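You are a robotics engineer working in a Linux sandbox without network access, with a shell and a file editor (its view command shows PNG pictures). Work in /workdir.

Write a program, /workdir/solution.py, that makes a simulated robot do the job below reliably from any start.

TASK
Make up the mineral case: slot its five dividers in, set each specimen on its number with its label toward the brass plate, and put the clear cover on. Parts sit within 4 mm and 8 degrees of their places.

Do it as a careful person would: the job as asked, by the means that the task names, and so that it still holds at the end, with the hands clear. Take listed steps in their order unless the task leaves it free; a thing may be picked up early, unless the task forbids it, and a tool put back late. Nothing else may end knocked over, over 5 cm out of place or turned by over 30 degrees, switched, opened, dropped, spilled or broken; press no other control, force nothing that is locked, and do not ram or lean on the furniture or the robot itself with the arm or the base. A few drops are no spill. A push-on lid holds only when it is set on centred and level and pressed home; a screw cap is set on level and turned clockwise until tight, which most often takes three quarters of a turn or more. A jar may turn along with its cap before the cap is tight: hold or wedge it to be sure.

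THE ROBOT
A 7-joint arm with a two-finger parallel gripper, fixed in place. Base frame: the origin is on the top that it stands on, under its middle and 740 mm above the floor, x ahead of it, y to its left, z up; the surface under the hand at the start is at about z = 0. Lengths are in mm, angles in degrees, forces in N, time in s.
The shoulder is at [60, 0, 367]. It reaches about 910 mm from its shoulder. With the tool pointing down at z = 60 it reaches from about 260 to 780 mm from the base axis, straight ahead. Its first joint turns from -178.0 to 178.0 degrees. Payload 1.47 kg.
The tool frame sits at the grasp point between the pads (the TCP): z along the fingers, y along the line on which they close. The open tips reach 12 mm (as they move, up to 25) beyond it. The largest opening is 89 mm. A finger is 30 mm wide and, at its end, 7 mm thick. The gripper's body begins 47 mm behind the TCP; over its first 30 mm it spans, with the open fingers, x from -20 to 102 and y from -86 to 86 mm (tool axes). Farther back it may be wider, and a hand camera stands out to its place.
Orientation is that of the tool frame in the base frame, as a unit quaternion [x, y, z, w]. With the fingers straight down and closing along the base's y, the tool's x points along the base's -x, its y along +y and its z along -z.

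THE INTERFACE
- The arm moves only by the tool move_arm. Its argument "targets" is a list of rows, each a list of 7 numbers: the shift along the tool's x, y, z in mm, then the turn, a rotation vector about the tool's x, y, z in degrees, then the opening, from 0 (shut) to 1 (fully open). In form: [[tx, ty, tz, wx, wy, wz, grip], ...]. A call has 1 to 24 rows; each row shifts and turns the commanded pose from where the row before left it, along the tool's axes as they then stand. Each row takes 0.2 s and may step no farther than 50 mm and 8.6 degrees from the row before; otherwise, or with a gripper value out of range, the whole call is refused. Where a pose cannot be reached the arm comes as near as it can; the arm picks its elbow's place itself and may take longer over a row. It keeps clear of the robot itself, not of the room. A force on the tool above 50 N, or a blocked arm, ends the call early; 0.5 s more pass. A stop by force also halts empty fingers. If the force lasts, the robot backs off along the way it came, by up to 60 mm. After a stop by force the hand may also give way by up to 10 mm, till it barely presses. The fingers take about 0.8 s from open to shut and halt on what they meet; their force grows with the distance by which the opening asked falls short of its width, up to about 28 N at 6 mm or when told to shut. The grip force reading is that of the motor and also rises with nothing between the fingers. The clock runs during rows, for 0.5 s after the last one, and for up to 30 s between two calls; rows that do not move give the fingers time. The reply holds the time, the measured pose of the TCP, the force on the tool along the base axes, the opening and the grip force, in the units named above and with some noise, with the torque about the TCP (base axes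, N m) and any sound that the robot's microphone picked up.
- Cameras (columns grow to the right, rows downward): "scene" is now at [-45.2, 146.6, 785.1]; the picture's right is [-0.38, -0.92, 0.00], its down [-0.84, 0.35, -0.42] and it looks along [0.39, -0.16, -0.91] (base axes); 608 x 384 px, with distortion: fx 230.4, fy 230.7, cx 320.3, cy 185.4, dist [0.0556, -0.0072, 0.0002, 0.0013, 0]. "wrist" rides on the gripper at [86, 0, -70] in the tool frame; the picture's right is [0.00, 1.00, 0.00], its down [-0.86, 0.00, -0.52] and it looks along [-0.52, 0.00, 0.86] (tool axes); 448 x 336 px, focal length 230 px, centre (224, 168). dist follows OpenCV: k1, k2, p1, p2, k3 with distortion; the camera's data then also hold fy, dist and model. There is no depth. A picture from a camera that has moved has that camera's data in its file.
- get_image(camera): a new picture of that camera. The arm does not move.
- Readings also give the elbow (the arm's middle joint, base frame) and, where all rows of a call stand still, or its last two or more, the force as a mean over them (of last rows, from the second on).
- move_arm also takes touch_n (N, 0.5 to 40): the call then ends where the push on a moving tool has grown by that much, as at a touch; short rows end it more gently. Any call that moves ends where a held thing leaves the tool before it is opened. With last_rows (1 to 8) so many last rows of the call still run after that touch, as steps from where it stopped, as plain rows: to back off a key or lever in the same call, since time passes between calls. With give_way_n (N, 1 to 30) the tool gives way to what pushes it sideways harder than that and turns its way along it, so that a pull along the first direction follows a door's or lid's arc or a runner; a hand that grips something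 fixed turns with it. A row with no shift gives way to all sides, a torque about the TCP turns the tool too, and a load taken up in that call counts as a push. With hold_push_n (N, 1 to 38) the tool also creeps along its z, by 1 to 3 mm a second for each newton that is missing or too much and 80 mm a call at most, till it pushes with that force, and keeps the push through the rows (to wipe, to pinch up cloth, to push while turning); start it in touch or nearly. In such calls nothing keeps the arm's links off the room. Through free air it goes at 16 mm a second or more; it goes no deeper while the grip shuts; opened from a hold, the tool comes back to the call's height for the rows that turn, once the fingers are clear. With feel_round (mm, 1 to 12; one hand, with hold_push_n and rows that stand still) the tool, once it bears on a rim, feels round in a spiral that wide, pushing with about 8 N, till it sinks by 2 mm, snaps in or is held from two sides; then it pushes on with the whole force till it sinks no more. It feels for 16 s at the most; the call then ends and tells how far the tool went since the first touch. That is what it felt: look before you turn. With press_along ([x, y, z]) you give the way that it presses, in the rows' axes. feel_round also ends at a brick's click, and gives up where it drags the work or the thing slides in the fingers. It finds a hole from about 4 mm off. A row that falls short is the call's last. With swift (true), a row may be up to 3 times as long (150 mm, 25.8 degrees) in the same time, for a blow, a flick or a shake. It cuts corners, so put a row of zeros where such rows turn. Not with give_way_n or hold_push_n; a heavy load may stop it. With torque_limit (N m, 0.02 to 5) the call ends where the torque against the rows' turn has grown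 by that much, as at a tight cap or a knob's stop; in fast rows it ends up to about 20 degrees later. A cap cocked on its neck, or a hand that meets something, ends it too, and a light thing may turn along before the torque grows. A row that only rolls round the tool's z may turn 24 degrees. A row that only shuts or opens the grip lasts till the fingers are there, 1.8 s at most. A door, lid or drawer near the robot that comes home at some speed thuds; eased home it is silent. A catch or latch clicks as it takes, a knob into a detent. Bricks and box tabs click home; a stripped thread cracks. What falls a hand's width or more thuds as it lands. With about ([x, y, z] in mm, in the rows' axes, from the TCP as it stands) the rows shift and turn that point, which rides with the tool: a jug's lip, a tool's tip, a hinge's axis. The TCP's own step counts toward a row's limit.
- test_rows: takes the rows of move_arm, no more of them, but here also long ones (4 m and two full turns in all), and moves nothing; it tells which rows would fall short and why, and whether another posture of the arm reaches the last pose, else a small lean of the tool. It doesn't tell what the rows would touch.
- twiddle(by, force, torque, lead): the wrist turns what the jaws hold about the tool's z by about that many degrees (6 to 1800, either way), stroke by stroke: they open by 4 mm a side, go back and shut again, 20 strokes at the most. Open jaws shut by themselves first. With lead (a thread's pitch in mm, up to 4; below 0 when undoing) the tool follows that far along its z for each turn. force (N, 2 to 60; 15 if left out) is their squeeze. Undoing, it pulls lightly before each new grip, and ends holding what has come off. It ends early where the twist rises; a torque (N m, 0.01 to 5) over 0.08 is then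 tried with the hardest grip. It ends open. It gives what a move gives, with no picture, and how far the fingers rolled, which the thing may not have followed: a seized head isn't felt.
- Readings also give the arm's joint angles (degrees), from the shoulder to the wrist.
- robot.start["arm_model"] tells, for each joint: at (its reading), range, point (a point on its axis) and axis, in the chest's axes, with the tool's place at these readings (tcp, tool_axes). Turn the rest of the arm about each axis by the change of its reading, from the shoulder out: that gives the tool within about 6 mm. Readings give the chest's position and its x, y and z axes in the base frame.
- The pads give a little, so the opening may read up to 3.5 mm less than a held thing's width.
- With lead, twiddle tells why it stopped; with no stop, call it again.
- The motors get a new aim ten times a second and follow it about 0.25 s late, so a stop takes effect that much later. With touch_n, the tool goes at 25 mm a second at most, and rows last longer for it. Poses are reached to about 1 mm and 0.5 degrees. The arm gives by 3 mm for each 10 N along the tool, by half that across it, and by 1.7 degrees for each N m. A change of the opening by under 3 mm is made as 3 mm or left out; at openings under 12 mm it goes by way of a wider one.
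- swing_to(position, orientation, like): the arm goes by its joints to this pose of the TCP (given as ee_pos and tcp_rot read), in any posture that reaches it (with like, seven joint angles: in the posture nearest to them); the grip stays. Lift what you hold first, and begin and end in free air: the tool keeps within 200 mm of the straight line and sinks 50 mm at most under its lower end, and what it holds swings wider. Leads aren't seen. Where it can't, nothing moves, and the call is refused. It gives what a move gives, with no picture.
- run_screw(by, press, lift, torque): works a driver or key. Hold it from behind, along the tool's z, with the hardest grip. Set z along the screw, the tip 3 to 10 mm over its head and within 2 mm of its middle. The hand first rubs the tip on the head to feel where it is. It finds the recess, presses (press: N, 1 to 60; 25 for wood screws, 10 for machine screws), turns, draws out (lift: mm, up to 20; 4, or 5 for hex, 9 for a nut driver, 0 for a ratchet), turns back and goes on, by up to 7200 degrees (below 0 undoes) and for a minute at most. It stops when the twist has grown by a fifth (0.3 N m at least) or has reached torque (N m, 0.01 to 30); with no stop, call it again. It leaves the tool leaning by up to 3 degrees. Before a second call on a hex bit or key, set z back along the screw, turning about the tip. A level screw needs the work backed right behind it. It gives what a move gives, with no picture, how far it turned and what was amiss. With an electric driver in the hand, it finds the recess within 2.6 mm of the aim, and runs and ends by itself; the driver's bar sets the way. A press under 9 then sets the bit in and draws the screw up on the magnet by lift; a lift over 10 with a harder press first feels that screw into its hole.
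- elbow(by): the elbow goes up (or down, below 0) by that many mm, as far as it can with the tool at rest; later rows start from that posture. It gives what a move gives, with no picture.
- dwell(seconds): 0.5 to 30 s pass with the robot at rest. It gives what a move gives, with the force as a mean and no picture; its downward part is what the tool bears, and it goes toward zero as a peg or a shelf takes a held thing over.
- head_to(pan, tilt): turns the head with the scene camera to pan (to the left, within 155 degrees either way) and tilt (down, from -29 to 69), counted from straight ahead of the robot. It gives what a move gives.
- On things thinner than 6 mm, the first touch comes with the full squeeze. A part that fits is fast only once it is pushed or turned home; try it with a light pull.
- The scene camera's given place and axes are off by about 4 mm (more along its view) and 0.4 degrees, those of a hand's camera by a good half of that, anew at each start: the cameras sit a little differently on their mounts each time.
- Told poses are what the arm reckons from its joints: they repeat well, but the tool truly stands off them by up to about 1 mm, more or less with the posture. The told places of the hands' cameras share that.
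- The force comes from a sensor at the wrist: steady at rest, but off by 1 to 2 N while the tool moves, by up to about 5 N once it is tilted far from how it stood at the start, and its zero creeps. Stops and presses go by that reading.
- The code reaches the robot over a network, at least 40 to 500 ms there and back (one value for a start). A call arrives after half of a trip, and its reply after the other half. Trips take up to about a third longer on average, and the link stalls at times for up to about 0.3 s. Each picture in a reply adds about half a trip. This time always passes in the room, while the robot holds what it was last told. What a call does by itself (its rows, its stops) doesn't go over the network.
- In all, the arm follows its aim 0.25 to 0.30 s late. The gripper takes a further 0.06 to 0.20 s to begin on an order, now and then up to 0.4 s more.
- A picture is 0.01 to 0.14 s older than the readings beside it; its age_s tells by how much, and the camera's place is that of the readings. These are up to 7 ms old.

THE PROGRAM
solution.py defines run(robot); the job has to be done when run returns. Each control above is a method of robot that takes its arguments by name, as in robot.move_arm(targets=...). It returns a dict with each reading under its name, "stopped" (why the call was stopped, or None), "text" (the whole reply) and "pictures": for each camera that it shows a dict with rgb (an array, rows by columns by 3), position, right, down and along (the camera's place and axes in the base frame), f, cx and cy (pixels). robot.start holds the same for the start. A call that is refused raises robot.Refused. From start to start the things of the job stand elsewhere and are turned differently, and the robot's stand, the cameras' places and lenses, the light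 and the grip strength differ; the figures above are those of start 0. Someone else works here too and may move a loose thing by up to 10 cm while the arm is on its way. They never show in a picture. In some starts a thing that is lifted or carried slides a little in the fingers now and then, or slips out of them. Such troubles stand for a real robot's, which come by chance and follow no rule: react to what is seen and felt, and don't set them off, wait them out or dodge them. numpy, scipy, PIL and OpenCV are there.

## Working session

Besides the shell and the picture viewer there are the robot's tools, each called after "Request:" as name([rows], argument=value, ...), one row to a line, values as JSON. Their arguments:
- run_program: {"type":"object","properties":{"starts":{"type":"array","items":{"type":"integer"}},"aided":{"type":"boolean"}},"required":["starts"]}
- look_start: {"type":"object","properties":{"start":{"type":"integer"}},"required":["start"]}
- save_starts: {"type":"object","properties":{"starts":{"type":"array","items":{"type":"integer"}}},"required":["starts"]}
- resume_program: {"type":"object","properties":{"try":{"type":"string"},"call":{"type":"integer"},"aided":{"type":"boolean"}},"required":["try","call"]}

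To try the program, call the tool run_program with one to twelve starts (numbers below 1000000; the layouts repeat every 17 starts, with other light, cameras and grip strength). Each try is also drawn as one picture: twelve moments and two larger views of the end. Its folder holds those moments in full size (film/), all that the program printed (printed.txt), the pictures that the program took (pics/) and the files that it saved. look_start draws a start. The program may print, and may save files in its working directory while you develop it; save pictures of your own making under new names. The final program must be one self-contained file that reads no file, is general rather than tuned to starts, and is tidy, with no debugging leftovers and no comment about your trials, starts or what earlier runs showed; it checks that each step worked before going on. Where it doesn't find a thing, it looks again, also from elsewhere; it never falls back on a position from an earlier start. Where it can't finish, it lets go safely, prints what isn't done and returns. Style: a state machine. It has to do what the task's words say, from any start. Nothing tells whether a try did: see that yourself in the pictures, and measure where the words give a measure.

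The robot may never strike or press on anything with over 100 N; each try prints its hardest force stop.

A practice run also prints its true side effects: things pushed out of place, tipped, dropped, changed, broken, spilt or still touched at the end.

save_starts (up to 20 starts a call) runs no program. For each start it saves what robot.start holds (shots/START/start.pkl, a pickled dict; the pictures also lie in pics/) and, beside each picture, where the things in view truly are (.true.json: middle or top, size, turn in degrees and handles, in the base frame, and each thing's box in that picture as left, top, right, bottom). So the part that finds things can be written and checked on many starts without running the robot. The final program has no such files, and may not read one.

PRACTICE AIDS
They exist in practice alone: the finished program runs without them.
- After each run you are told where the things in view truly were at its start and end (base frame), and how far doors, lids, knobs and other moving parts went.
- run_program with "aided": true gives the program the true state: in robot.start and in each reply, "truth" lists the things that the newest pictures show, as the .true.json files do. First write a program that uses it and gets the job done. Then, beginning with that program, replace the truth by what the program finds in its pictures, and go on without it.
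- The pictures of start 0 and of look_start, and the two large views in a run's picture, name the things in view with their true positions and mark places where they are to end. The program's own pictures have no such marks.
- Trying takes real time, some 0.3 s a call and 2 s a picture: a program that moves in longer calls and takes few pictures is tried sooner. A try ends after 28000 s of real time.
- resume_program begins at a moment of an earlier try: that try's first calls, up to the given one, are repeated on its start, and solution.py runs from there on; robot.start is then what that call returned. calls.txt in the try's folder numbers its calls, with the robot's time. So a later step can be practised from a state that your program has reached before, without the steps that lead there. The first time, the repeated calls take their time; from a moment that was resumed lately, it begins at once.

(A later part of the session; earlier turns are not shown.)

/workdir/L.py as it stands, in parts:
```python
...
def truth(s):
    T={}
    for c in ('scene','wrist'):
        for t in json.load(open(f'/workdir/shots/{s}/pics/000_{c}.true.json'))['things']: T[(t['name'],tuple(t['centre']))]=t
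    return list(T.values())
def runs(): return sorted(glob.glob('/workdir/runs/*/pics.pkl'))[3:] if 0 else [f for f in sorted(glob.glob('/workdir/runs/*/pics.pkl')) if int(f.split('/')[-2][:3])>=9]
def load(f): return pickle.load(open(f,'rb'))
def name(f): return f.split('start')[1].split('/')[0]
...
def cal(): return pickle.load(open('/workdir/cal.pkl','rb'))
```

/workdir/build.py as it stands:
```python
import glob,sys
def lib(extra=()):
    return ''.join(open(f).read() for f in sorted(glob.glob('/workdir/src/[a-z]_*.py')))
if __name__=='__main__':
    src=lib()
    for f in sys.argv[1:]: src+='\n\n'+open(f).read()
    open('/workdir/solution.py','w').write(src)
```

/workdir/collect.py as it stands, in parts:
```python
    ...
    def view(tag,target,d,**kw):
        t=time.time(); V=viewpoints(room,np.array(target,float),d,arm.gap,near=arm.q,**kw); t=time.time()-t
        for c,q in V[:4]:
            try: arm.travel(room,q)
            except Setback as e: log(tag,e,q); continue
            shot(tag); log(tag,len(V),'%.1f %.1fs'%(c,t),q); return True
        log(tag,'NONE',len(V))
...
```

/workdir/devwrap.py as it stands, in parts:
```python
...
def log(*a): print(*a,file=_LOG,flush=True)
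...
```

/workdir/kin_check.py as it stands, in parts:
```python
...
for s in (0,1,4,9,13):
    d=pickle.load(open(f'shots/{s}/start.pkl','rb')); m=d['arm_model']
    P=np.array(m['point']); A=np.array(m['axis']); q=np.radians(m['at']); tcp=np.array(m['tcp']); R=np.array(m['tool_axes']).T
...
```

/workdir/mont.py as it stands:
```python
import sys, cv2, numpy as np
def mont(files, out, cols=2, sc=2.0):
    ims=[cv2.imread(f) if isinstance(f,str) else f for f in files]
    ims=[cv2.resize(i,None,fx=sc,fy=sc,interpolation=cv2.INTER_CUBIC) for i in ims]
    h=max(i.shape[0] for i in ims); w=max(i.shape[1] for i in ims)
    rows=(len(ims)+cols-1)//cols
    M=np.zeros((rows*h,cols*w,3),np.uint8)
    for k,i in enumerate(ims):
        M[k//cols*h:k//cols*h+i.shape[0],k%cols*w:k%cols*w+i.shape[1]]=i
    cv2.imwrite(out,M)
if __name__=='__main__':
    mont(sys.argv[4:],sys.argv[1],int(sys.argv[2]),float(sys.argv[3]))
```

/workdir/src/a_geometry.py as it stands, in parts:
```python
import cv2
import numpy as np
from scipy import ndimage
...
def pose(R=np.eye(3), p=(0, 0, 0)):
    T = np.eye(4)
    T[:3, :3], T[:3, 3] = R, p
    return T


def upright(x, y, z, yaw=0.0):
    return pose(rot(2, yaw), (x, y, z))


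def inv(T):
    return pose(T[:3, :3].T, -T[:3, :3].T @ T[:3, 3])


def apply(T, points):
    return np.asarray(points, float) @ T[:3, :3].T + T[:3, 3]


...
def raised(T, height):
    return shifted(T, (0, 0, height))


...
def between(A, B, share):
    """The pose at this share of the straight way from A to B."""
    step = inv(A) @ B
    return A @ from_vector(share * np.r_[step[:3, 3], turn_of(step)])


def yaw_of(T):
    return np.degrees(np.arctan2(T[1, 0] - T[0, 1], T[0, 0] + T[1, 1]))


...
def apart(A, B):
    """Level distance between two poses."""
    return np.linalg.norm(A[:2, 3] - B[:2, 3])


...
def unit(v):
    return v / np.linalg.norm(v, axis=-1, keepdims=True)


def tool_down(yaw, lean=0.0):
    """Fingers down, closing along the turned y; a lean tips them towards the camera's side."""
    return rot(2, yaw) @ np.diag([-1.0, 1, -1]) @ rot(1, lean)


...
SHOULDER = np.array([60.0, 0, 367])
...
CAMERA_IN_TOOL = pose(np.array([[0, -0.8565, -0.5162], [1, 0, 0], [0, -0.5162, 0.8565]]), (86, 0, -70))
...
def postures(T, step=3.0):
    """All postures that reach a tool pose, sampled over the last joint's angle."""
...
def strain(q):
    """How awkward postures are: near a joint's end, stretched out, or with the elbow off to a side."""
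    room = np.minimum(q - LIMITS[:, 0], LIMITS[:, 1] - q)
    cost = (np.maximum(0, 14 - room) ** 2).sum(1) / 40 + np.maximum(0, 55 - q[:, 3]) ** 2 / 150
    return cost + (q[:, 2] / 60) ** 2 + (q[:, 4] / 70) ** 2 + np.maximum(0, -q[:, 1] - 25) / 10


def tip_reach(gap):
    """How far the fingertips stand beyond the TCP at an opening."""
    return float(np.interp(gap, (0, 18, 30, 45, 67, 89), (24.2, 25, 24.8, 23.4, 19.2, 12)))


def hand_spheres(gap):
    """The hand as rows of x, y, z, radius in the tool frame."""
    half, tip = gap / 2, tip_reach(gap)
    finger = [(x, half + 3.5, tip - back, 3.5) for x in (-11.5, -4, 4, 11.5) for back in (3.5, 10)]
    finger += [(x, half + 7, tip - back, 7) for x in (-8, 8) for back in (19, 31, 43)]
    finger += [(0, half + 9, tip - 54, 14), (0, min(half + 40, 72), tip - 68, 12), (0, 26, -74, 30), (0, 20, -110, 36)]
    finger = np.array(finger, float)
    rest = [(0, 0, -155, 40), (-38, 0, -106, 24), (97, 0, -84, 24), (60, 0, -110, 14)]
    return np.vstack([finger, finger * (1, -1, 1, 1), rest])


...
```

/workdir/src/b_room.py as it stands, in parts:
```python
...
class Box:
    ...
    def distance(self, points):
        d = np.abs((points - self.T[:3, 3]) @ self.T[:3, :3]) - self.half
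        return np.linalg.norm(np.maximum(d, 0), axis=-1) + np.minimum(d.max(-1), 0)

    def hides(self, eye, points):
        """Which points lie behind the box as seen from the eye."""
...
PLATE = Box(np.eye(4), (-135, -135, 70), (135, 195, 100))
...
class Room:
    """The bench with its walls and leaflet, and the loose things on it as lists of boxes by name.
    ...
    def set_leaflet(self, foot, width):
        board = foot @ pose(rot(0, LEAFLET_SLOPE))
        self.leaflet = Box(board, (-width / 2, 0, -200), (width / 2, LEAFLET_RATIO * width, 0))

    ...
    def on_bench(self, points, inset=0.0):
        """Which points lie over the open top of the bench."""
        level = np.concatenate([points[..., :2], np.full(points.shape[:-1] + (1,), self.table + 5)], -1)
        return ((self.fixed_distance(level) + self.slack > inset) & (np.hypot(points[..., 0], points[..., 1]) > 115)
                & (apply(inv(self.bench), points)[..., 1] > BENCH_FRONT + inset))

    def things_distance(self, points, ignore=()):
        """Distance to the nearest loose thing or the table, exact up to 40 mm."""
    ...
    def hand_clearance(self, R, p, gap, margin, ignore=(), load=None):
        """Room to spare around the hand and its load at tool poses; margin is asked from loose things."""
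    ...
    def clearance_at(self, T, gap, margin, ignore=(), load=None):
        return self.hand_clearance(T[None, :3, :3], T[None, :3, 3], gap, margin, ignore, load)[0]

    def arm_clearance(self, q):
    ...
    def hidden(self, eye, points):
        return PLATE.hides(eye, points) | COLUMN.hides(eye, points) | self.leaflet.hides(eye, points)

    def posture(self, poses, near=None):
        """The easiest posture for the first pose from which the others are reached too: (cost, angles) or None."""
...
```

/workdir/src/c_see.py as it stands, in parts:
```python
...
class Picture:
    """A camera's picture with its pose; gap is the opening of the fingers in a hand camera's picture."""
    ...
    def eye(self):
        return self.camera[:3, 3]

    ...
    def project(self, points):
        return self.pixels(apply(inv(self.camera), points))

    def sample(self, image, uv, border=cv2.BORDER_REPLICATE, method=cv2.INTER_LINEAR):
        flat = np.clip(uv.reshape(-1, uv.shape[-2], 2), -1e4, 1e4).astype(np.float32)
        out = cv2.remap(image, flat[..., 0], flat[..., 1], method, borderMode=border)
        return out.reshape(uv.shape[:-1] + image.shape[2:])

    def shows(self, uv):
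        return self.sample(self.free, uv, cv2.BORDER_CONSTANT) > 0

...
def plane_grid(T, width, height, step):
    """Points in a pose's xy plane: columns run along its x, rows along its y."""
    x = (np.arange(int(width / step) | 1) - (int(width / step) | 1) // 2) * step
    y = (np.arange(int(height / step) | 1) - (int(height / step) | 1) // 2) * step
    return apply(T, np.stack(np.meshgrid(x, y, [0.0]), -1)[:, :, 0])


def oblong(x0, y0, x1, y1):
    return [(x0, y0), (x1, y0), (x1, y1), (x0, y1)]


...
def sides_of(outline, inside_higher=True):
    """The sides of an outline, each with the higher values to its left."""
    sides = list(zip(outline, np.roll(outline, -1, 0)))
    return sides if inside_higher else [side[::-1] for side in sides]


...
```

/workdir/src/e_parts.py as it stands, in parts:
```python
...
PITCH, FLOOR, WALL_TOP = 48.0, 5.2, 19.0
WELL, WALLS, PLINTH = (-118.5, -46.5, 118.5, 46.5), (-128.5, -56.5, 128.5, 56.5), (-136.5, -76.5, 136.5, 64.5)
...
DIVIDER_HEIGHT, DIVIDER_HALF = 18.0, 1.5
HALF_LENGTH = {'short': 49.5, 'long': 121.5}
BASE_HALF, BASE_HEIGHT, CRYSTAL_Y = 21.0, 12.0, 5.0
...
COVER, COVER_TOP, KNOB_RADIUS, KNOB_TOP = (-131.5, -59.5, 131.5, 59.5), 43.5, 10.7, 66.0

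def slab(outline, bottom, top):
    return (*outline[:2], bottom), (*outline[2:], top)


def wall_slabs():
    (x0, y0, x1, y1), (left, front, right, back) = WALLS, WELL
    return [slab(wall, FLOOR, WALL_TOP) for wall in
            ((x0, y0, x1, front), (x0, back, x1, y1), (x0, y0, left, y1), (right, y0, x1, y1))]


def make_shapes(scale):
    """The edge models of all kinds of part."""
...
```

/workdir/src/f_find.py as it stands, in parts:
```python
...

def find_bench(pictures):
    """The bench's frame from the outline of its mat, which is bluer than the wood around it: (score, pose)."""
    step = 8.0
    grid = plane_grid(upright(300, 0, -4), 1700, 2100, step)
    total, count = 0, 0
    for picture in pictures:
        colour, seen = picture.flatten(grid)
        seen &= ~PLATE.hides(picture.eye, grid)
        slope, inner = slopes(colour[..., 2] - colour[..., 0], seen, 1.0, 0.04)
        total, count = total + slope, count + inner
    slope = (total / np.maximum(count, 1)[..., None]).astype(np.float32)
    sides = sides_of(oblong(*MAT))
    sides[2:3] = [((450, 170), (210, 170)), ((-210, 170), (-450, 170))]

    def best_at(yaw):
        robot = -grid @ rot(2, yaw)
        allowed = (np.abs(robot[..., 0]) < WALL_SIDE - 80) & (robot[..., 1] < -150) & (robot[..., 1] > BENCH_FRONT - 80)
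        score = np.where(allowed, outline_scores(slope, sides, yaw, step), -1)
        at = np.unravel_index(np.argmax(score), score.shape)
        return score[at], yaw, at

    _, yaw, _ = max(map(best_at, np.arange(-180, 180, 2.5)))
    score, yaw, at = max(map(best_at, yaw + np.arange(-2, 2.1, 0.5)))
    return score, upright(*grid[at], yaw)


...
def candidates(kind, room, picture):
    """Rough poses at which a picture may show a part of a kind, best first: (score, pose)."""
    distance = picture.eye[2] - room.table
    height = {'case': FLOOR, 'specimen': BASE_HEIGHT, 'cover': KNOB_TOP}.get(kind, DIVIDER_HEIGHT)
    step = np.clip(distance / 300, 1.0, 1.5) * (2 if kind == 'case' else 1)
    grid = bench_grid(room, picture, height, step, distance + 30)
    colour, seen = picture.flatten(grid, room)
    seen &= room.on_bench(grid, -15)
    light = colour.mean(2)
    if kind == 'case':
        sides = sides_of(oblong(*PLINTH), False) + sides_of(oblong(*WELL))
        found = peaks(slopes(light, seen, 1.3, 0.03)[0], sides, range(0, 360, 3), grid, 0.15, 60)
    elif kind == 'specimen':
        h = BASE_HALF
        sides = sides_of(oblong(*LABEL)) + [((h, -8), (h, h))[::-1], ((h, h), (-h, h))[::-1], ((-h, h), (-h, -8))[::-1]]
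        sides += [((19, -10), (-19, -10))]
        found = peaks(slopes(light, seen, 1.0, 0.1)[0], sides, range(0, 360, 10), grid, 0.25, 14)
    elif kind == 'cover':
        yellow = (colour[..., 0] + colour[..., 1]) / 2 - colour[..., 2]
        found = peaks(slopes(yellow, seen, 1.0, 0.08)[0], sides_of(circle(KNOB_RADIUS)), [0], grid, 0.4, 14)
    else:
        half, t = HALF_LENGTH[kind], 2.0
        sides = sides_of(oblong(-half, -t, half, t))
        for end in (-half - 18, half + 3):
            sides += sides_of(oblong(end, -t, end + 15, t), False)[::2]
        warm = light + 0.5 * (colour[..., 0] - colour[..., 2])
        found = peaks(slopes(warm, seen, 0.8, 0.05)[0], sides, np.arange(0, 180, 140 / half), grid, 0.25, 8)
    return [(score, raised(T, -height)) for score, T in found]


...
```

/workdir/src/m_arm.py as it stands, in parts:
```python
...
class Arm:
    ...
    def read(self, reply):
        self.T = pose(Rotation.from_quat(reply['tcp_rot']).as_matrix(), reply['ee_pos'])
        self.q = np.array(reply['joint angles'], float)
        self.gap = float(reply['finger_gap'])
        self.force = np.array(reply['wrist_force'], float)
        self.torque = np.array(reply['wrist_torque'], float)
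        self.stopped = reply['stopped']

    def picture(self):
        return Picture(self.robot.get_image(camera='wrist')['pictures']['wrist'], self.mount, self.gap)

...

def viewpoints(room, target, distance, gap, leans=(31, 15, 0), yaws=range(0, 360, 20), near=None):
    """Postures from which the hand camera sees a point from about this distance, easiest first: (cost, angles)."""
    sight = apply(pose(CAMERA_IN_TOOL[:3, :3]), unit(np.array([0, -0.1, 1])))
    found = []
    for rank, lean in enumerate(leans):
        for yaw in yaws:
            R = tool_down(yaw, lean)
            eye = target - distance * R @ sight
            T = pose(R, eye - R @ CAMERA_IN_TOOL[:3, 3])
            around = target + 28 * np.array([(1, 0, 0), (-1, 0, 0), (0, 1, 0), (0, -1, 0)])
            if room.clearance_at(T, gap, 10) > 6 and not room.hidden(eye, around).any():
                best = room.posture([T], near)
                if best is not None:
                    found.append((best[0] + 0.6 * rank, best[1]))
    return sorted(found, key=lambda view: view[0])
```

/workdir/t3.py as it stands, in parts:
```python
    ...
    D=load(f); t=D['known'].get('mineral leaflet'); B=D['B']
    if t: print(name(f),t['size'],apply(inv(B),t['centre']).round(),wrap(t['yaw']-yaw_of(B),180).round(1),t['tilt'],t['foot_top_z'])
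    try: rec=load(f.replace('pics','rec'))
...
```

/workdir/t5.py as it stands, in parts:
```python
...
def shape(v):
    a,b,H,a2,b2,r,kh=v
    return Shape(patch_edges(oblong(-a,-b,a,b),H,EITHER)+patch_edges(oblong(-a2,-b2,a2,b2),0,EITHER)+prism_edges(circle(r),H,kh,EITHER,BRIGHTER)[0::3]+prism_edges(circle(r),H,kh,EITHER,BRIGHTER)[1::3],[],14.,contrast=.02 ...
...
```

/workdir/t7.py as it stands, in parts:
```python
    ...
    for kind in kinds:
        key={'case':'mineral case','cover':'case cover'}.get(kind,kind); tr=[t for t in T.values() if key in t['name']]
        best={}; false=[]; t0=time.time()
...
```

```bash
cd /workdir && cat >> src/f_find.py <<'E'


def label_print(picture, T, scale):
    """The ink on a specimen's label in three bands of 38 columns, with its crystal's colour against the paper.

    None if the label is not in plain view.
    """
    grid = plane_grid(T @ pose(p=(0, -15 * scale, BASE_HEIGHT * scale)), 37.6 * scale, 7.2 * scale, 0.25 * scale)
    uv = picture.project(grid)
    crystal = Box(T, *slab((-12, -5, 12, 15), BASE_HEIGHT, 36))
    if not picture.shows(uv).all() or (crystal.hides(picture.eye, grid) | PLATE.hides(picture.eye, grid)).mean() > 0.03:
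        return None
    label = picture.sample(picture.rgb, uv)
    light = label.mean(2)
    paper = np.percentile(label.reshape(-1, 3), 80, axis=0)
    ink = cv2.resize(cv2.GaussianBlur(paper.mean() - light, (0, 0), 1.5), (38, 3), interpolation=cv2.INTER_AREA)
    body = picture.sample(picture.rgb, picture.project(plane_grid(T @ pose(p=(0, CRYSTAL_Y, 30)), 10, 8, 1)))
    return ink, np.log((np.median(body.reshape(-1, 3), 0) + 4) / (paper + 4))
E
cat > t8.py <<'E'
from L import *
SH=make_shapes(1); names='talc gypsum calcite fluorite apatite feldspar quartz topaz corundum diamond'.split()
data=[]
for f,(M,C,s,corr) in cal().items():
    D=load(f)
    for p in D['pics']:
        P=Picture(p['pic'],M,p['gap'])
        for t in p['truth']:
            if 'specimen' not in t['name']: continue
            X=upright(*t['centre'][:2],C[2,3]-FLOOR,t['yaw']); F=Fit(SH['specimen'],X,[P],(1,1,0,0,0,1))
            if F.quality<.4: continue
            r=label_print(P,F.T,1); e=P.eye-X[:3,3]
            if r: data.append((names.index(t['name'].split()[0]),np.linalg.norm(e),np.degrees(np.arccos(e[2]/np.linalg.norm(e))),r[0],r[1],name(f)))
pickle.dump(data,open('labels.pkl','wb')); print(len(data))
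E
python3 t8.py; cat > t9.py <<'E'
from L import *
names='talc gypsum calcite fluorite apatite feldspar quartz topaz corundum diamond'.split()
data=load('labels.pkl')
def norm(a):
    a=a-ndimage.gaussian_filter1d(a,5,axis=-1,mode='nearest'); a=a.reshape(a.shape[:-2]+(-1,)); return unit(a)
T=np.array([np.mean([d[3]/d[3].std() for d in data if d[0]==k and d[1]<230 and d[2]<40],0) for k in range(10)])
Q=np.array([np.rint(9*(t-t.min())/np.ptp(t)) for t in T]); N=norm(Q)
def chroma(c): return np.stack([c[...,0]-c[...,1],c[...,1]-c[...,2],c.mean(-1)],-1)
for k in range(10):
    c=chroma(np.array([d[4] for d in data if d[0]==k and d[2]<45])); print(names[k],len(c),np.median(c,0),c.std(0))
for lo,hi in ((0,200),(200,270),(270,350),(350,450),(450,700)):
    m=[];s=[]
    for d in data:
        if lo<=d[1]<hi and d[2]<50:
            c=N@norm(d[3]); m.append(c[d[0]]-np.delete(c,d[0]).max()); s.append(c[d[0]])
    print(lo,hi,len(m),'margin',np.percentile(m,[0,2,10,50]),'corr',np.percentile(s,[0,2,10,50]))
print((N@N.T-np.eye(10)).max(1))
for k in range(10): print(names[k],[''.join(str(int(v)) for v in r) for r in Q[k]])
pickle.dump(Q,open('Q.pkl','wb'))
E
python3 t9.py | head -17
```

```text
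522
talc 43 [-0.03  0.03 -0.06] [0.03 0.02 0.15]
gypsum 44 [ 0.06  0.12 -0.08] [0.03 0.04 0.32]
calcite 32 [ 0.33  0.5  -0.3 ] [0.03 0.11 0.15]
fluorite 38 [ 0.19 -0.55 -0.51] [0.07 0.12 0.27]
apatite 35 [-0.79 -0.01 -0.62] [0.14 0.04 0.19]
feldspar 32 [ 0.26  0.03 -0.19] [0.04 0.03 0.13]
quartz 38 [ 0.04  0.03 -0.47] [0.03 0.03 0.18]
topaz 37 [ 0.11  0.74 -0.35] [0.03 0.2  0.3 ]
corundum 36 [ 0.77 -0.16 -0.78] [0.14 0.08 0.18]
diamond 38 [-0.08  0.03 -1.02] [0.03 0.03 0.21]
0 200 95 margin [0.01 0.26 0.33 0.44] corr [0.39 0.63 0.82 0.93]
200 270 172 margin [0.05 0.19 0.29 0.43] corr [0.44 0.53 0.72 0.91]
270 350 12 margin [0.2  0.22 0.28 0.4 ] corr [0.7  0.72 0.81 0.84]
350 450 8 margin [0.09 0.09 0.11 0.31] corr [0.43 0.44 0.5  0.69]
450 700 99 margin [-0.3  -0.12 -0.02  0.13] corr [-0.24  0.03  0.25  0.48]
[0.22 0.53 0.52 0.59 0.44 0.59 0.48 0.31 0.48 0.48]
talc ['13686410000374137522574585443246545530', '00385111111485115866852583101385000100', '14695111124697432699522584111267434530']
```

```bash
cd /workdir
python3 - <<'E'
import pickle
Q=pickle.load(open('/workdir/Q.pkl','rb'))
names='talc gypsum calcite fluorite apatite feldspar quartz topaz corundum diamond'.split()
col=[(-0.03,0.03,-0.1),(0.06,0.12,-0.1),(0.33,0.5,-0.3),(0.19,-0.55,-0.5),(-0.79,0.0,-0.6),(0.26,0.03,-0.2),(0.04,0.03,-0.5),(0.11,0.74,-0.35),(0.77,-0.16,-0.8),(-0.08,0.03,-1.0)]
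s=open('/workdir/src/e_parts.py').read()
t='''
# Each mineral's name, the colour of its crystal against the label's paper (log of red/green, green/blue and
# brightness) and the ink on its label in three bands from left to right.
MINERALS = (
'''
for n,c,q in zip(names,col,Q):
    r=[''.join(str(int(v)) for v in row) for row in q]
    t+=f"    ('{n}', {c}, '{r[0]}'\n     '{r[1]}' '{r[2]}'),\n"
t+=''')

# Each crystal's height and the ways to pinch it: the turn of the closing line from the specimen's y,
# the width there, and how much less steady that grip is.
CRYSTALS = (
    (37, ((0, 22, 0.5), (90, 24, 0.5))),
    (37, ((0, 14, 0), (90, 27, 4))),
    (34, ((0, 21, 0), (90, 23, 4))),
    (34, ((0, 21, 0), (90, 21, 0))),
    (37, ((90, 19.5, 0), (30, 19.5, 0.3), (150, 19.5, 0.3))),
    (37, ((0, 19, 0), (90, 24, 0))),
    (39, ((90, 17.5, 0), (30, 17.5, 0.3), (150, 17.5, 0.3))),
    (38, ((0, 19, 0.5), (90, 24, 0.5))),
    (36, ((90, 20, 0), (30, 20, 0.3), (150, 20, 0.3))),
    (34, ((0, 22, 0.5), (90, 24, 0.5))),
)
'''
s=s.replace("\n\ndef slab(",t+"\n\ndef slab(",1)
s+='''

class Part:
    """A loose part: where it stands, where it belongs (its seat's number) and how far it has got."""

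    def __init__(self, kind, T):
        self.kind, self.T = kind, T
        self.number = 0 if kind in ('long', 'cover') else None
        self.likeness = None
        self.seated = False
        self.failures = 0
        self.shunned = []

    def __str__(self):
        if self.kind == 'specimen':
            return 'a specimen' if self.number is None else f'specimen {self.number + 1} ({MINERALS[self.number][0]})'
        return 'the cover' if self.kind == 'cover' else f'a {self.kind} divider'

    def slabs(self):
        """The part's bulk as boxes (low, high) in its own frame; the first is the one that it stands on."""
        if self.kind == 'specimen':
            top = 39 if self.number is None else CRYSTALS[self.number][0]
            return [slab((-BASE_HALF, -BASE_HALF, BASE_HALF, BASE_HALF), 0, BASE_HEIGHT),
                    slab((-13.5, CRYSTAL_Y - 11, 13.5, CRYSTAL_Y + 11), BASE_HEIGHT, top)]
        if self.kind == 'cover':
            return [slab(COVER, 0, COVER_TOP), slab((-11, -11, 11, 11), COVER_TOP, KNOB_TOP)]
        half = HALF_LENGTH[self.kind]
        return [slab((-half, -DIVIDER_HALF, half, DIVIDER_HALF), 0, DIVIDER_HEIGHT)]

    def boxes(self, T=None):
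        return [Box(self.T if T is None else T, *bulk) for bulk in self.slabs()]

    def underside(self):
        """Points along the rim of the part's underside, in its own frame."""
        low, high = self.slabs()[0]
        sides = sides_of(np.array(oblong(*low[:2], *high[:2])))
        points = np.vstack([np.linspace(a, b, int(np.linalg.norm(b - a) / 22) + 1, endpoint=False) for a, b in sides])
        return np.c_[points, np.zeros(len(points))]


def seat_in_case(kind, number, scale):
    """Where a part belongs, in the case's frame."""
    if kind == 'short':
        return upright((number - 1.5) * PITCH * scale, 0, FLOOR, 90)
    if kind == 'specimen':
        return upright((number % 5 - 2) * PITCH * scale, (0.5 - number // 5) * PITCH * scale, FLOOR)
    return upright(0, 0, FLOOR)
'''
open('/workdir/src/e_parts.py','w').write(s)

s=open('/workdir/src/a_geometry.py').read()
s=s.replace("import cv2\n","from functools import lru_cache\n\nimport cv2\n",1)
s=s.replace('''def hand_spheres(gap):''','''@lru_cache(None)
def hand_spheres(gap):''')
s=s.replace('''    finger = [(x, half + 3.5, tip - back, 3.5) for x in (-11.5, -4, 4, 11.5) for back in (3.5, 10)]
''','''    finger = [(x, half + y, tip - 2, 2) for x in np.linspace(-13, 13, 7) for y in (2, 5)]
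    finger += [(x, half + 3.5, tip - 8.5, 3.5) for x in (-11.5, -4, 4, 11.5)]
''')
s=s.replace('''    return cost + (q[:, 2] / 60) ** 2''','''    cost += np.maximum(0, q[:, 3] - 162) / 8 + np.maximum(0, -q[:, 5] - 10) / 10
    return cost + (q[:, 2] / 60) ** 2''')
open('/workdir/src/a_geometry.py','w').write(s)
E
cat > src/g_plan.py <<'E'


# ---------------------------------------------------------------- choosing views and grips

FINGER_HALF = 15.0
CARRY_HEIGHT = 58.0     # of a carried part's underside above the table
STAND_OFF = 55.0        # how far the hand waits behind a grip, with the part in view


def viewpoints(room, target, distance, gap, leans, yaws, near):
    """Postures from which the hand camera sees a point from this distance, easiest first: (cost, angles)."""
    sight = CAMERA_IN_TOOL[:3, :3] @ unit(np.array([0, -0.1, 1]))
    around = target + 28 * np.array([(1, 0, 0), (-1, 0, 0), (0, 1, 0), (0, -1, 0)])
    found = []
    for rank, lean in enumerate(leans):
        for yaw in yaws:
            R = tool_down(yaw, lean)
            eye = target - distance * R @ sight
            T = pose(R, eye - R @ CAMERA_IN_TOOL[:3, 3])
            if room.clearance_at(T, gap, 12) > 6 and not room.hidden(eye, around).any():
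                best = room.posture([T], near)
                if best is not None:
                    found.append((best[0] + 0.6 * rank, best[1]))
    return sorted(found, key=lambda view: view[0])


class Grip:
    """A way to hold a part: the tool's pose in the part's frame, the width pinched, and a cost.

    The fingers' lowest corner is at the height given, and their ends pass through the upright line at place.
    """

    def __init__(self, place, yaw, lean, lowest, width, cost):
        R = tool_down(yaw, lean)
        from_corner = FINGER_HALF if width < 5 else max(6.0, FINGER_HALF - abs(lean) / 4)
        crossing = np.array([*place, lowest + from_corner * abs(R[2, 0])])
        tip = crossing + np.sign(lean) * (FINGER_HALF - from_corner) * R[:, 0]
        self.T = pose(R, tip - tip_reach(width) * R[:, 2])
        self.width, self.lean, self.lowest = width, lean, lowest
        self.cost = cost + (lean / 17) ** 2
        self.name = (place, yaw, lean, lowest)

    @property
    def opening(self):
        """The opening with which the fingers come down around the part."""
        return self.width + (11 if self.width < 5 else 14)

    @property
    def release(self):
        return max(self.width + 6, 12.5)


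def grips(part):
    """The ways to hold a part, best first."""
    leans = (0, 10, -10, 20, -20, 30, -30, 40, -40, 50, -50, 60, -60)
    if part.kind == 'specimen':
        ways = [((0, CRYSTAL_Y), yaw + turn, lean, lowest, width, cost + extra)
                for yaw, width, cost in CRYSTALS[part.number][1] for turn in (0, 180) for lean in leans
                for lowest, extra in ((BASE_HEIGHT + 3, 0), (DIVIDER_HEIGHT + 1.7, 0.5))]
    elif part.kind == 'cover':
        ways = [((0, 0), yaw, lean, COVER_TOP + 3, 2 * KNOB_RADIUS, 0.3 * (yaw % 90 > 0))
                for yaw in range(0, 360, 30) for lean in leans[:9]]
    else:
        places = (0, 12, -12, 24, -24) if part.kind == 'short' else (0, PITCH, -PITCH, 2 * PITCH, -2 * PITCH)
        ways = [((x, 0), yaw, lean, lowest, 2 * DIVIDER_HALF, 3 * (x / places[3]) ** 2 + extra)
                for x in places for yaw in (0, 180) for lean in leans[:9]
                for lowest, extra in ((8, abs(lean) / 12), (3.5, 1.0)) if lowest < 5 or abs(lean) < 25]
    return sorted((Grip(*way) for way in ways), key=lambda grip: grip.cost)


def backed(T, distance):
    return T @ pose(p=(0, 0, -distance))


def all_clear(room, poses, gap, margin, ignore=(), load=None):
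    """Whether the hand can go straight through these poses."""
    way = [between(A, B, share) for A, B in zip(poses, poses[1:]) for share in (0, 0.15, 0.4, 0.7)] + poses[-1:]
    way = np.array(way)
    return room.hand_clearance(way[:, :3, :3], way[:, :3, 3], gap, margin, ignore, load).min() > 0


class Reach:
    """The hand's way to a grip or a seat and out again: its poses and the arm's posture at the first."""

    def __init__(self, poses, cost, q):
        self.poses, self.cost, self.q = poses, cost, q


def reach_to_take(room, part, at, grip, near):
    """How to come to a part that stands at a pose, and lift it; None if that can't be done."""
    T = at @ grip.T
    before = backed(T, STAND_OFF)
    if not all_clear(room, [before, T], grip.opening, 1.5, (part,)):
        return None
    load = apply(inv(grip.T), part.underside())
    rise = room.table + CARRY_HEIGHT - at[2, 3]
    out = backed(raised(T, 14), 45)
    for lift in ([raised(T, rise)], [raised(T, 14), out], [raised(T, 14), backed(out, 45)]):
        if all_clear(room, [T] + lift, grip.width, 1.5, (part,)) and all_clear(room, lift, grip.width, 4, (part,), load):
            best = room.posture([before, T] + lift, near)
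            if best is not None:
                return Reach([before, T] + lift, best[0] + len(lift) - 1, best[1])
    return None


def reach_to_set(room, part, at, hold, grip, near):
    """How to lower a part, held with the tool at hold in its frame, to a pose; None if that can't be done."""
    T = at @ hold
    for height in (CARRY_HEIGHT, CARRY_HEIGHT - 14):
        above = raised(T, room.table + height + 6 * (part.kind == 'cover') - at[2, 3])
        if (all_clear(room, [above, T], grip.release, 0.3, (part,))
                and all_clear(room, [above], grip.width, 6, (part,), apply(inv(hold), part.underside()))):
            best = room.posture([above, T], near)
            if best is not None:
                return Reach([above, T], *best)
    return None


def turned_seats(part, seat):
    """The poses in which a part fits its seat: all but the specimens go in either way round."""
    return [seat] if part.kind == 'specimen' else [seat, seat @ upright(0, 0, 0, 180)]


class Plan:
    def __init__(self, cost, grip, take, goal, final):
        self.cost, self.grip, self.take, self.goal, self.final = cost, grip, take, goal, final


def direct_plan(room, part, at, seat, near):
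    """The easiest single grip that brings a part from a pose to its seat, or None."""
    best = None
    for grip in grips(part):
        if best is not None and grip.cost + 1 > best.cost:
            break
        if at is part.T and grip.name in part.shunned:
            continue
        take = reach_to_take(room, part, at, grip, near)
        for goal in turned_seats(part, seat) if take else ():
            put = reach_to_set(room, part, goal, grip.T, grip, take.q)
            if put is not None and (best is None or grip.cost + take.cost + put.cost < best.cost):
                best = Plan(grip.cost + take.cost + put.cost, grip, take, goal, True)
    return best


def free_spots(room, part, near):
    """Places on the bench with room to set a part down and take it again, nearest to a pose first."""
    grid = plane_grid(room.bench, 1100, 700, 30).reshape(-1, 3)
    size = np.linalg.norm(part.slabs()[0][1][:2])
    radius = np.linalg.norm(grid[:, :2] - SHOULDER[:2], axis=1)
    spare = np.full(len(grid), np.inf)
    for name, boxes in room.things.items():
        if name is not part:
            spare = np.minimum(spare, boxes[0].distance(grid))
    good = room.on_bench(grid, 100) & (radius > 300) & (radius < 600) & (spare > min(size, 70) + 28)
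    cost = np.linalg.norm(grid - near[:3, 3], axis=1) + 2 * np.abs(radius - 430) - 3 * np.minimum(spare, size + 60)
    spots = []
    for spot in grid[good][np.argsort(cost[good])]:
        if all(np.linalg.norm(spot - other) > 70 for other in spots):
            spots.append(spot)
    return spots


def resting_poses(room, part, hold, grip, near_pose, near):
    """Free poses on the bench at which a held part can be set down."""
    for spot in free_spots(room, part, near_pose)[:5]:
        found = []
        for yaw in range(0, 360, 30):
            at = upright(*spot, yaw)
            if room.things_distance(apply(at, part.underside()) + 14 * UP, (part,)).min() > 13:
                put = reach_to_set(room, part, at, hold, grip, near)
                if put is not None:
                    found.append((put.cost, yaw, at))
        yield from (at for *_, at in sorted(found, key=lambda rest: rest[:2])[:3])


def make_plan(room, part, seat, near):
    """A plan that brings a part to its seat, or else to a spot from which a second grip does; or None."""
    direct = direct_plan(room, part, part.T, seat, near)
    if direct is not None and direct.cost < 14:
        return direct
    takes = []
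    for grip in grips(part):
        if takes and grip.cost > min(take[0] for take in takes):
            break
        take = None if grip.name in part.shunned else reach_to_take(room, part, part.T, grip, near)
        if take is not None:
            takes.append((grip.cost + take.cost, grip, take))
    if takes:
        cost, grip, take = min(takes, key=lambda option: option[0])
        for at, _ in zip(resting_poses(room, part, grip.T, grip, part.T, take.q), range(4)):
            second = direct_plan(room, part, at, seat, near)
            if second is not None and (direct is None or max(cost, second.cost) + 5 < direct.cost):
                return Plan(cost + second.cost, grip, take, at, False)
    return direct
E
python3 - <<'E'
s=open('/workdir/src/m_arm.py').read()
s=s[:s.index('def viewpoints')].rstrip()+'\n'
open('/workdir/src/m_arm.py','w').write(s)
E
cat > t10.py <<'E'
from L import *
names=[m[0] for m in MINERALS]
def layout(s):
    T={}
    for k in (s,s+17):
        for t in truth(k): T.setdefault(t['name']+(str(np.round(np.array(t['centre'][:2])/15)) if 'short' in t['name'] else ''),t)
    for f in runs():
        if int(name(f))%17==s:
            for k,t in load(f)['known'].items():
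                if 'short' not in k: T.setdefault(k,t)
    st=load(f'shots/{s}/start.pkl'); B=find_bench([Picture(st['pictures']['scene']),Picture(st['pictures']['wrist'],gap=89)])[1]
    if s==8: B=B@inv(upright(16.2,31.8,0,6.1))
    return T,B,np.array(st['joint angles'])
for s in map(int,sys.argv[1:]):
    T,B,q=layout(s); c=T['mineral case']; z=c['foot_top_z'][0]; B[2,3]=z; room=Room(B); room.slack=0
    C=upright(*c['centre'][:2],z,c['yaw'])@pose(p=(0,6,0)); room.things['case']=[Box(C,*b) for b in [slab(PLINTH,0,FLOOR)]+wall_slabs()]
    parts=[]; ns=0
    for k,t in T.items():
        kind=next((x for x in ('short','long','specimen','cover') if x in k),None)
        if not kind: continue
        p=Part(kind,upright(*t['centre'][:2],z,t['yaw']))
        if kind=='specimen': p.number=names.index(k.split()[0])
        if kind=='short':
            if any(o.kind=='short' and apart(o.T,p.T)<10 for o in parts): continue
            p.number=ns; ns+=1
        parts.append(p); room.things[p]=p.boxes()
    parts.sort(key=lambda p:(['short','long','specimen','cover'].index(p.kind),p.number)); out=[]; t0=time.time()
    for p in parts:
        seat=C@seat_in_case(p.kind,p.number,1); pl=make_plan(room,p,seat,q); tag=p.kind[:2]+str(p.number)
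        if pl is None: out.append(tag+':NONE%s'%p.T[:2,3].round()+('' if any(reach_to_take(room,p,p.T,g,q) for g in grips(p)) else 'notake'))
        else: out.append('%s:%.0f/%d%s'%(tag,pl.cost,pl.grip.lean,'' if pl.final else 'S')+('' if p.kind=='specimen' or not pl.grip.name[0][0] else '@%d'%pl.grip.name[0][0]))
        p.T=seat; room.things[p]=p.boxes()
    print(s,'%.0fs'%(time.time()-t0),' '.join(out),flush=True)
E
export OMP_NUM_THREADS=1; (python3 t10.py 0 1 2 3 4 5 6 7 8 > /tmp/a.txt &  python3 t10.py 9 10 11 12 13 14 15 16 > /tmp/b.txt; wait); cat /tmp/a.txt /tmp/b.txt
```

```text
0 17s sh0:6/-10@-12 sh1:7/30 sh2:8/20 sh3:8/20 lo0:7/-20@-48 sp0:4/-20 sp1:5/-20 sp2:9/-20 sp3:8/10 sp4:6/-10 sp5:6/-20 sp6:5/-20 sp7:6/-30 sp8:6/-30 sp9:8/20 co0:5/-20
1 5s sh0:3/-10 sh1:2/0 sh2:1/0 sh3:1/0 lo0:1/0 sp0:4/-10 sp1:3/0 sp2:2/0 sp3:3/-10 sp4:7/-30 sp5:4/-10 sp6:4/-10 sp7:3/-10 sp8:2/-10 sp9:2/0
2 3s sh0:1/0 sh1:1/0 sh2:1/0 sh3:1/0 lo0:1/0 sp0:2/0 sp1:NONE[503. 551.]notake sp2:3/-20 sp3:1/0 sp4:3/10 sp5:5/-20 sp6:2/0 sp7:3/-10 sp8:10/20 sp9:2/0
3 8s sh0:1/0 sh1:2/0 sh2:3/10 sh3:5/-10 lo0:2/0@-48 sp0:3/-10 sp1:7/10 sp2:NONE[  63. -151.]notake sp3:3/-10 sp4:3/-10 sp5:3/-20 sp6:2/-10 sp7:3/-10 sp8:4/-20 sp9:5/-20 co0:3/-10
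4 8s sh0:1/0 sh1:2/0 sh2:3/10 sh3:5/20 lo0:2/0@-48 sp0:6/-20 sp1:3/0 sp2:3/-10 sp3:4/-10 sp4:5/-20 sp5:3/0 sp6:6/-20 sp7:5/-10 sp8:5/-20 sp9:7/-20 co0:2/-10
5 6s sh0:4/0 sh1:2/0 sh2:1/0 sh3:1/0 lo0:1/0 sp0:5/10 sp1:11/-20 sp2:2/0 sp3:1/0 sp4:2/0 sp5:4/-20 sp6:3/-10 sp7:19/60S sp8:3/-10 sp9:7/-30
6 12s sh0:3/10 sh1:5/-10 sh2:7/-10@-12 sh3:7/-10@-12 lo0:5/-10@-48 sp0:3/-10 sp1:3/-10 sp2:6/10 sp3:4/-20 sp4:4/-10 sp5:15/50S sp6:5/-20 sp7:6/-20 sp8:8/-30 sp9:7/-20 co0:4/-20
7 8s sh0:1/0 sh1:2/0 sh2:4/-10 sh3:6/-20 lo0:2/0@-48 sp0:4/-20 sp1:1/0 sp2:8/-10 sp3:3/10 sp4:4/-20 sp5:8/-20 sp6:2/0 sp7:4/-10 sp8:NONE[768. -73.]notake sp9:8/-30 co0:2/10
8 9s sh0:1/0 sh1:2/0 sh2:4/10 sh3:5/20 lo0:2/0@-48 sp0:3/-10 sp1:2/0 sp2:21/60 sp3:2/-10 sp4:7/-20S sp5:NONE[  21. -148.]notake sp6:2/0 sp7:4/-10 sp8:5/10 sp9:5/-20 co0:2/10
9 6s sh0:2/0 sh1:2/0 sh2:2/0 sh3:2/0 lo0:2/0 sp0:5/-10 sp1:3/-10 sp2:10/-20 sp3:3/0 sp4:9/30 sp5:5/-20 sp6:NONE[ 618. -574.]notake sp7:3/0 sp8:3/0 sp9:4/0
10 8s sh0:1/0 sh1:1/0 sh2:2/0 sh3:4/10 lo0:2/0 sp0:4/-10 sp1:2/0 sp3:2/-10 sp4:3/-10 sp5:19/60 sp6:2/0 sp7:3/-10 sp8:4/10 sp9:9/10 co0:2/0
11 8s sh0:1/0 sh1:1/0 sh2:2/0 sh3:4/20 lo0:1/0 sp0:3/-10 sp1:3/10 sp2:4/-10 sp3:3/10 sp4:3/-10 sp5:1/0 sp6:1/0 sp7:3/0 sp8:3/-10 sp9:NONE[313. 447.]
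12 6s sh0:1/0 sh1:2/0 sh2:4/20 sh3:4/-20 lo0:2/0@-48 sp0:2/0 sp1:2/0 sp2:4/0 sp3:3/-10 sp4:3/-10 sp5:6/-20 sp6:2/0 sp7:3/10 sp8:4/-20 sp9:9/-30S
13 10s sh0:6/-20 sh1:3/0 sh2:2/0 sh3:2/0 lo0:2/0 sp0:6/-10 sp1:5/10 sp2:4/0 sp3:3/0 sp4:8/-30 sp5:6/-20 sp6:4/-10 sp7:4/0 sp8:22/60 sp9:4/0
14 12s sh0:4/-20 sh1:5/-10 sh2:5/-10 sh3:4/10 lo0:6/-10@48 sp0:4/-10 sp1:5/-10 sp2:5/-10 sp3:3/-10 sp4:3/-10 sp5:4/-20 sp6:4/-20 sp7:6/-20 sp8:5/-20 sp9:5/-10
15 5s sh0:2/0 sh1:3/0 sh2:2/0 sh3:2/0 lo0:2/0 sp0:5/-20 sp1:3/0 sp2:2/-10 sp3:5/-10 sp4:3/-10 sp5:6/-30 sp6:6/-30 sp7:3/0 sp8:2/0 sp9:4/10
16 4s sh0:1/0 sh1:1/0 sh2:1/0 sh3:3/10 lo0:2/0 sp0:3/0 sp1:3/0 sp2:NONE[ 127. -160.]notake sp3:3/0 sp4:3/-10 sp5:4/-10 sp6:2/0 sp7:5/10 sp8:3/-10 sp9:5/-10
```

```bash
cd /workdir && python3 - <<'E'
s=open('src/g_plan.py').read()
s=s.replace('''def grips(part):
    """The ways to hold a part, best first."""
    leans = (0, 10, -10, 20, -20, 30, -30, 40, -40, 50, -50, 60, -60)
    if part.kind == 'specimen':
        ways = [((0, CRYSTAL_Y), yaw + turn, lean, lowest, width, cost + extra)
                for yaw, width, cost in CRYSTALS[part.number][1] for turn in (0, 180) for lean in leans
                for lowest, extra in ((BASE_HEIGHT + 3, 0), (DIVIDER_HEIGHT + 1.7, 0.5))]
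''','''def grips(part, rough=False):
    """The ways to hold a part, best first; rough adds some that will do to fetch a specimen from a tight spot."""
    leans = (0, 10, -10, 20, -20, 30, -30, 40, -40, 50, -50, 60, -60)
    if part.kind == 'specimen':
        ways = [((0, CRYSTAL_Y), yaw + turn, lean, lowest, width, cost + extra)
                for yaw, width, cost in CRYSTALS[part.number][1] for turn in (0, 180) for lean in leans
                for lowest, extra in ((BASE_HEIGHT + 3, 0), (DIVIDER_HEIGHT + 1.7, 0.5))]
        if rough:
            ways += [((0, CRYSTAL_Y), yaw + 0.5, lean, BASE_HEIGHT + 3, 28, 5) for yaw in range(0, 360, 15)
                     for lean in leans + (70,)]
''')
s=s.replace("    for grip in grips(part):\n        if takes","    for grip in grips(part, rough=True):\n        if takes")
s=s.replace("max(cost, second.cost) + 5 < direct.cost","second.cost + 5 < direct.cost")
open('src/g_plan.py','w').write(s)
E
sed -i 's/for g in grips(p))/for g in grips(p,True))/' t10.py
export OMP_NUM_THREADS=1; (python3 t10.py 2 3 7 8 > /tmp/a.txt &  python3 t10.py 9 10 11 13 16 > /tmp/b.txt; wait); cat /tmp/a.txt /tmp/b.txt | tr ' ' '\n' | grep -E "^[0-9]|S|NONE" | tr '\n' ' '
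```

```text
2 3s sp1:NONE[503. 551.]notake 3 9s sp2:NONE[ 63. 7 9s sp8:NONE[768. 8 10s sp2:21/60S sp4:7/-20S sp5:15/40S 9 8s sp6:12/-30S 10 7s sp5:13/-30S 11 8s sp9:NONE[313. 447.] 13 9s sp8:23/60S 16 5s sp2:NONE[ 127. 
```

```bash
cd /workdir && cat > t11.py <<'E'
import sys; args=sys.argv[1:]; sys.argv=sys.argv[:1]
exec(open('t10.py').read())
from collections import Counter
for s,n in ((2,1),(3,2),(7,8),(16,2),(11,9)):
    T,B,q=layout(s); c=T['mineral case']; z=c['foot_top_z'][0]; B[2,3]=z; room=Room(B); room.slack=0
    t=T[names[n]+' specimen']; p=Part('specimen',upright(*t['centre'][:2],z,t['yaw'])); p.number=n
    print(s,t['centre'],t['yaw'],'uv',apply(inv(B),t['centre']).round(),'robot',apply(inv(B),[0,0,0]).round(),yaw_of(B))
    why=Counter(); good=[]
    for g in grips(p,True):
        X=p.T@g.T; b=backed(X,STAND_OFF)
        if not all_clear(room,[b,X],g.opening,1.5): why['hand']+=1; continue
        Q=postures(X)
        if not len(Q): why['ik']+=1; continue
        sp=room.arm_clearance(Q).max()
        if sp<0: why['arm']+=1; good.append((round(sp),g.name[1:])); continue
        if room.posture([b,X]) is None: why['pre']+=1; continue
        why['ok' if reach_to_take(room,p,p.T,g,q) else 'lift']+=1
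    print('   ',dict(why),sorted(good)[-3:])
E
python3 t11.py
```

```text
2 [503.0, 551.0, 17.0] -12.0 uv [-202.  194.   18.] robot [ 313. -347.    1.] -86.0
    {'hand': 440} []
3 [63.0, -151.0, 10.0] 78.0 uv [ 334. -241.   16.] robot [ 204. -340.    6.] -104.5
    {'hand': 409, 'lift': 14, 'pre': 7, 'arm': 10} [(-19, (225.5, 70, 15.0)), (-18, (165.5, 60, 15.0)), (-12, (195.5, 60, 15.0))]
7 [768.0, -73.0, 14.0] -115.0 uv [-223.  269.   18.] robot [ 269. -325.    4.] -135.0
    {'hand': 492} []
16 [127.0, -160.0, 9.0] -85.0 uv [ 455. -198.   17.] robot [ 304. -336.    8.] -94.0
    {'hand': 413, 'pre': 8, 'lift': 12, 'arm': 7} [(-12, (30.5, 30, 15.0)), (-10, (45.5, 40, 15.0)), (-10, (225.5, -40, 15.0))]
11 [313.0, 447.0, 14.0] -84.0 uv [-140.   84.   17.] robot [ 253. -295.    3.] -81.0
    {'ok': 298, 'hand': 108, 'pre': 10, 'ik': 12, 'arm': 12} [(-19, (315.5, 70, 15.0)), (-19, (330.5, 70, 15.0)), (-19, (345.5, 70, 15.0))]
```

```bash
cd /workdir && python3 - <<'E'
s=open('src/g_plan.py').read()
s=s.replace('''    out = backed(raised(T, 14), 45)
    for lift in ([raised(T, rise)], [raised(T, 14), out], [raised(T, 14), backed(out, 45)]):
''','''    slanted = [[raised(T, up), backed(raised(T, up), back)] for up in (14, 5) for back in (45, 90)]
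    for lift in [[raised(T, rise)]] + slanted:
''')
open('src/g_plan.py','w').write(s)
s=open('t10.py').read()
s=s.replace("room=Room(B); room.slack=0\n","room=Room(B); room.slack=0\n    if s in (2,7): room.set_leaflet(B@upright({2:80,7:39}[s],178,0),406)\n")
s=s.replace("else 'notake'))","else 'notake')+str(seat[:2,3].round()))")
open('t10.py','w').write(s)
E
export OMP_NUM_THREADS=1; (python3 t10.py 2 3 7 > /tmp/a.txt &  python3 t10.py 11 16 > /tmp/b.txt; wait); cat /tmp/a.txt /tmp/b.txt | cut -c1-250
```

```text
2 3s sh0:1/0 sh1:1/0 sh2:1/0 sh3:1/0 lo0:1/0 sp0:2/0 sp1:2/-10 sp2:3/-20 sp3:1/0 sp4:3/10 sp5:5/-20 sp6:2/0 sp7:3/-10 sp8:10/20 sp9:2/0
3 7s sh0:1/0 sh1:2/0 sh2:3/10 sh3:5/-10 lo0:2/0@-48 sp0:3/-10 sp1:7/10 sp2:11/-40 sp3:3/-10 sp4:3/-10 sp5:3/-20 sp6:2/-10 sp7:3/-10 sp8:4/-20 sp9:5/-20 co0:3/-10
7 9s sh0:1/0 sh1:2/0 sh2:4/-10 sh3:6/-20 lo0:2/0@-48 sp0:4/-20 sp1:1/0 sp2:8/-10 sp3:3/10 sp4:4/-20 sp5:8/-20 sp6:2/0 sp7:4/-10 sp8:6/-20 sp9:8/-30 co0:2/10
11 7s sh0:1/0 sh1:1/0 sh2:2/0 sh3:4/20 lo0:1/0 sp0:3/-10 sp1:3/10 sp2:4/-10 sp3:3/10 sp4:3/-10 sp5:1/0 sp6:1/0 sp7:3/0 sp8:3/-10 sp9:NONE[313. 447.][162. 185.]
16 5s sh0:1/0 sh1:1/0 sh2:1/0 sh3:3/10 lo0:2/0 sp0:3/0 sp1:3/0 sp2:17/-40S sp3:3/0 sp4:3/-10 sp5:4/-10 sp6:2/0 sp7:5/10 sp8:3/-10 sp9:5/-10
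```

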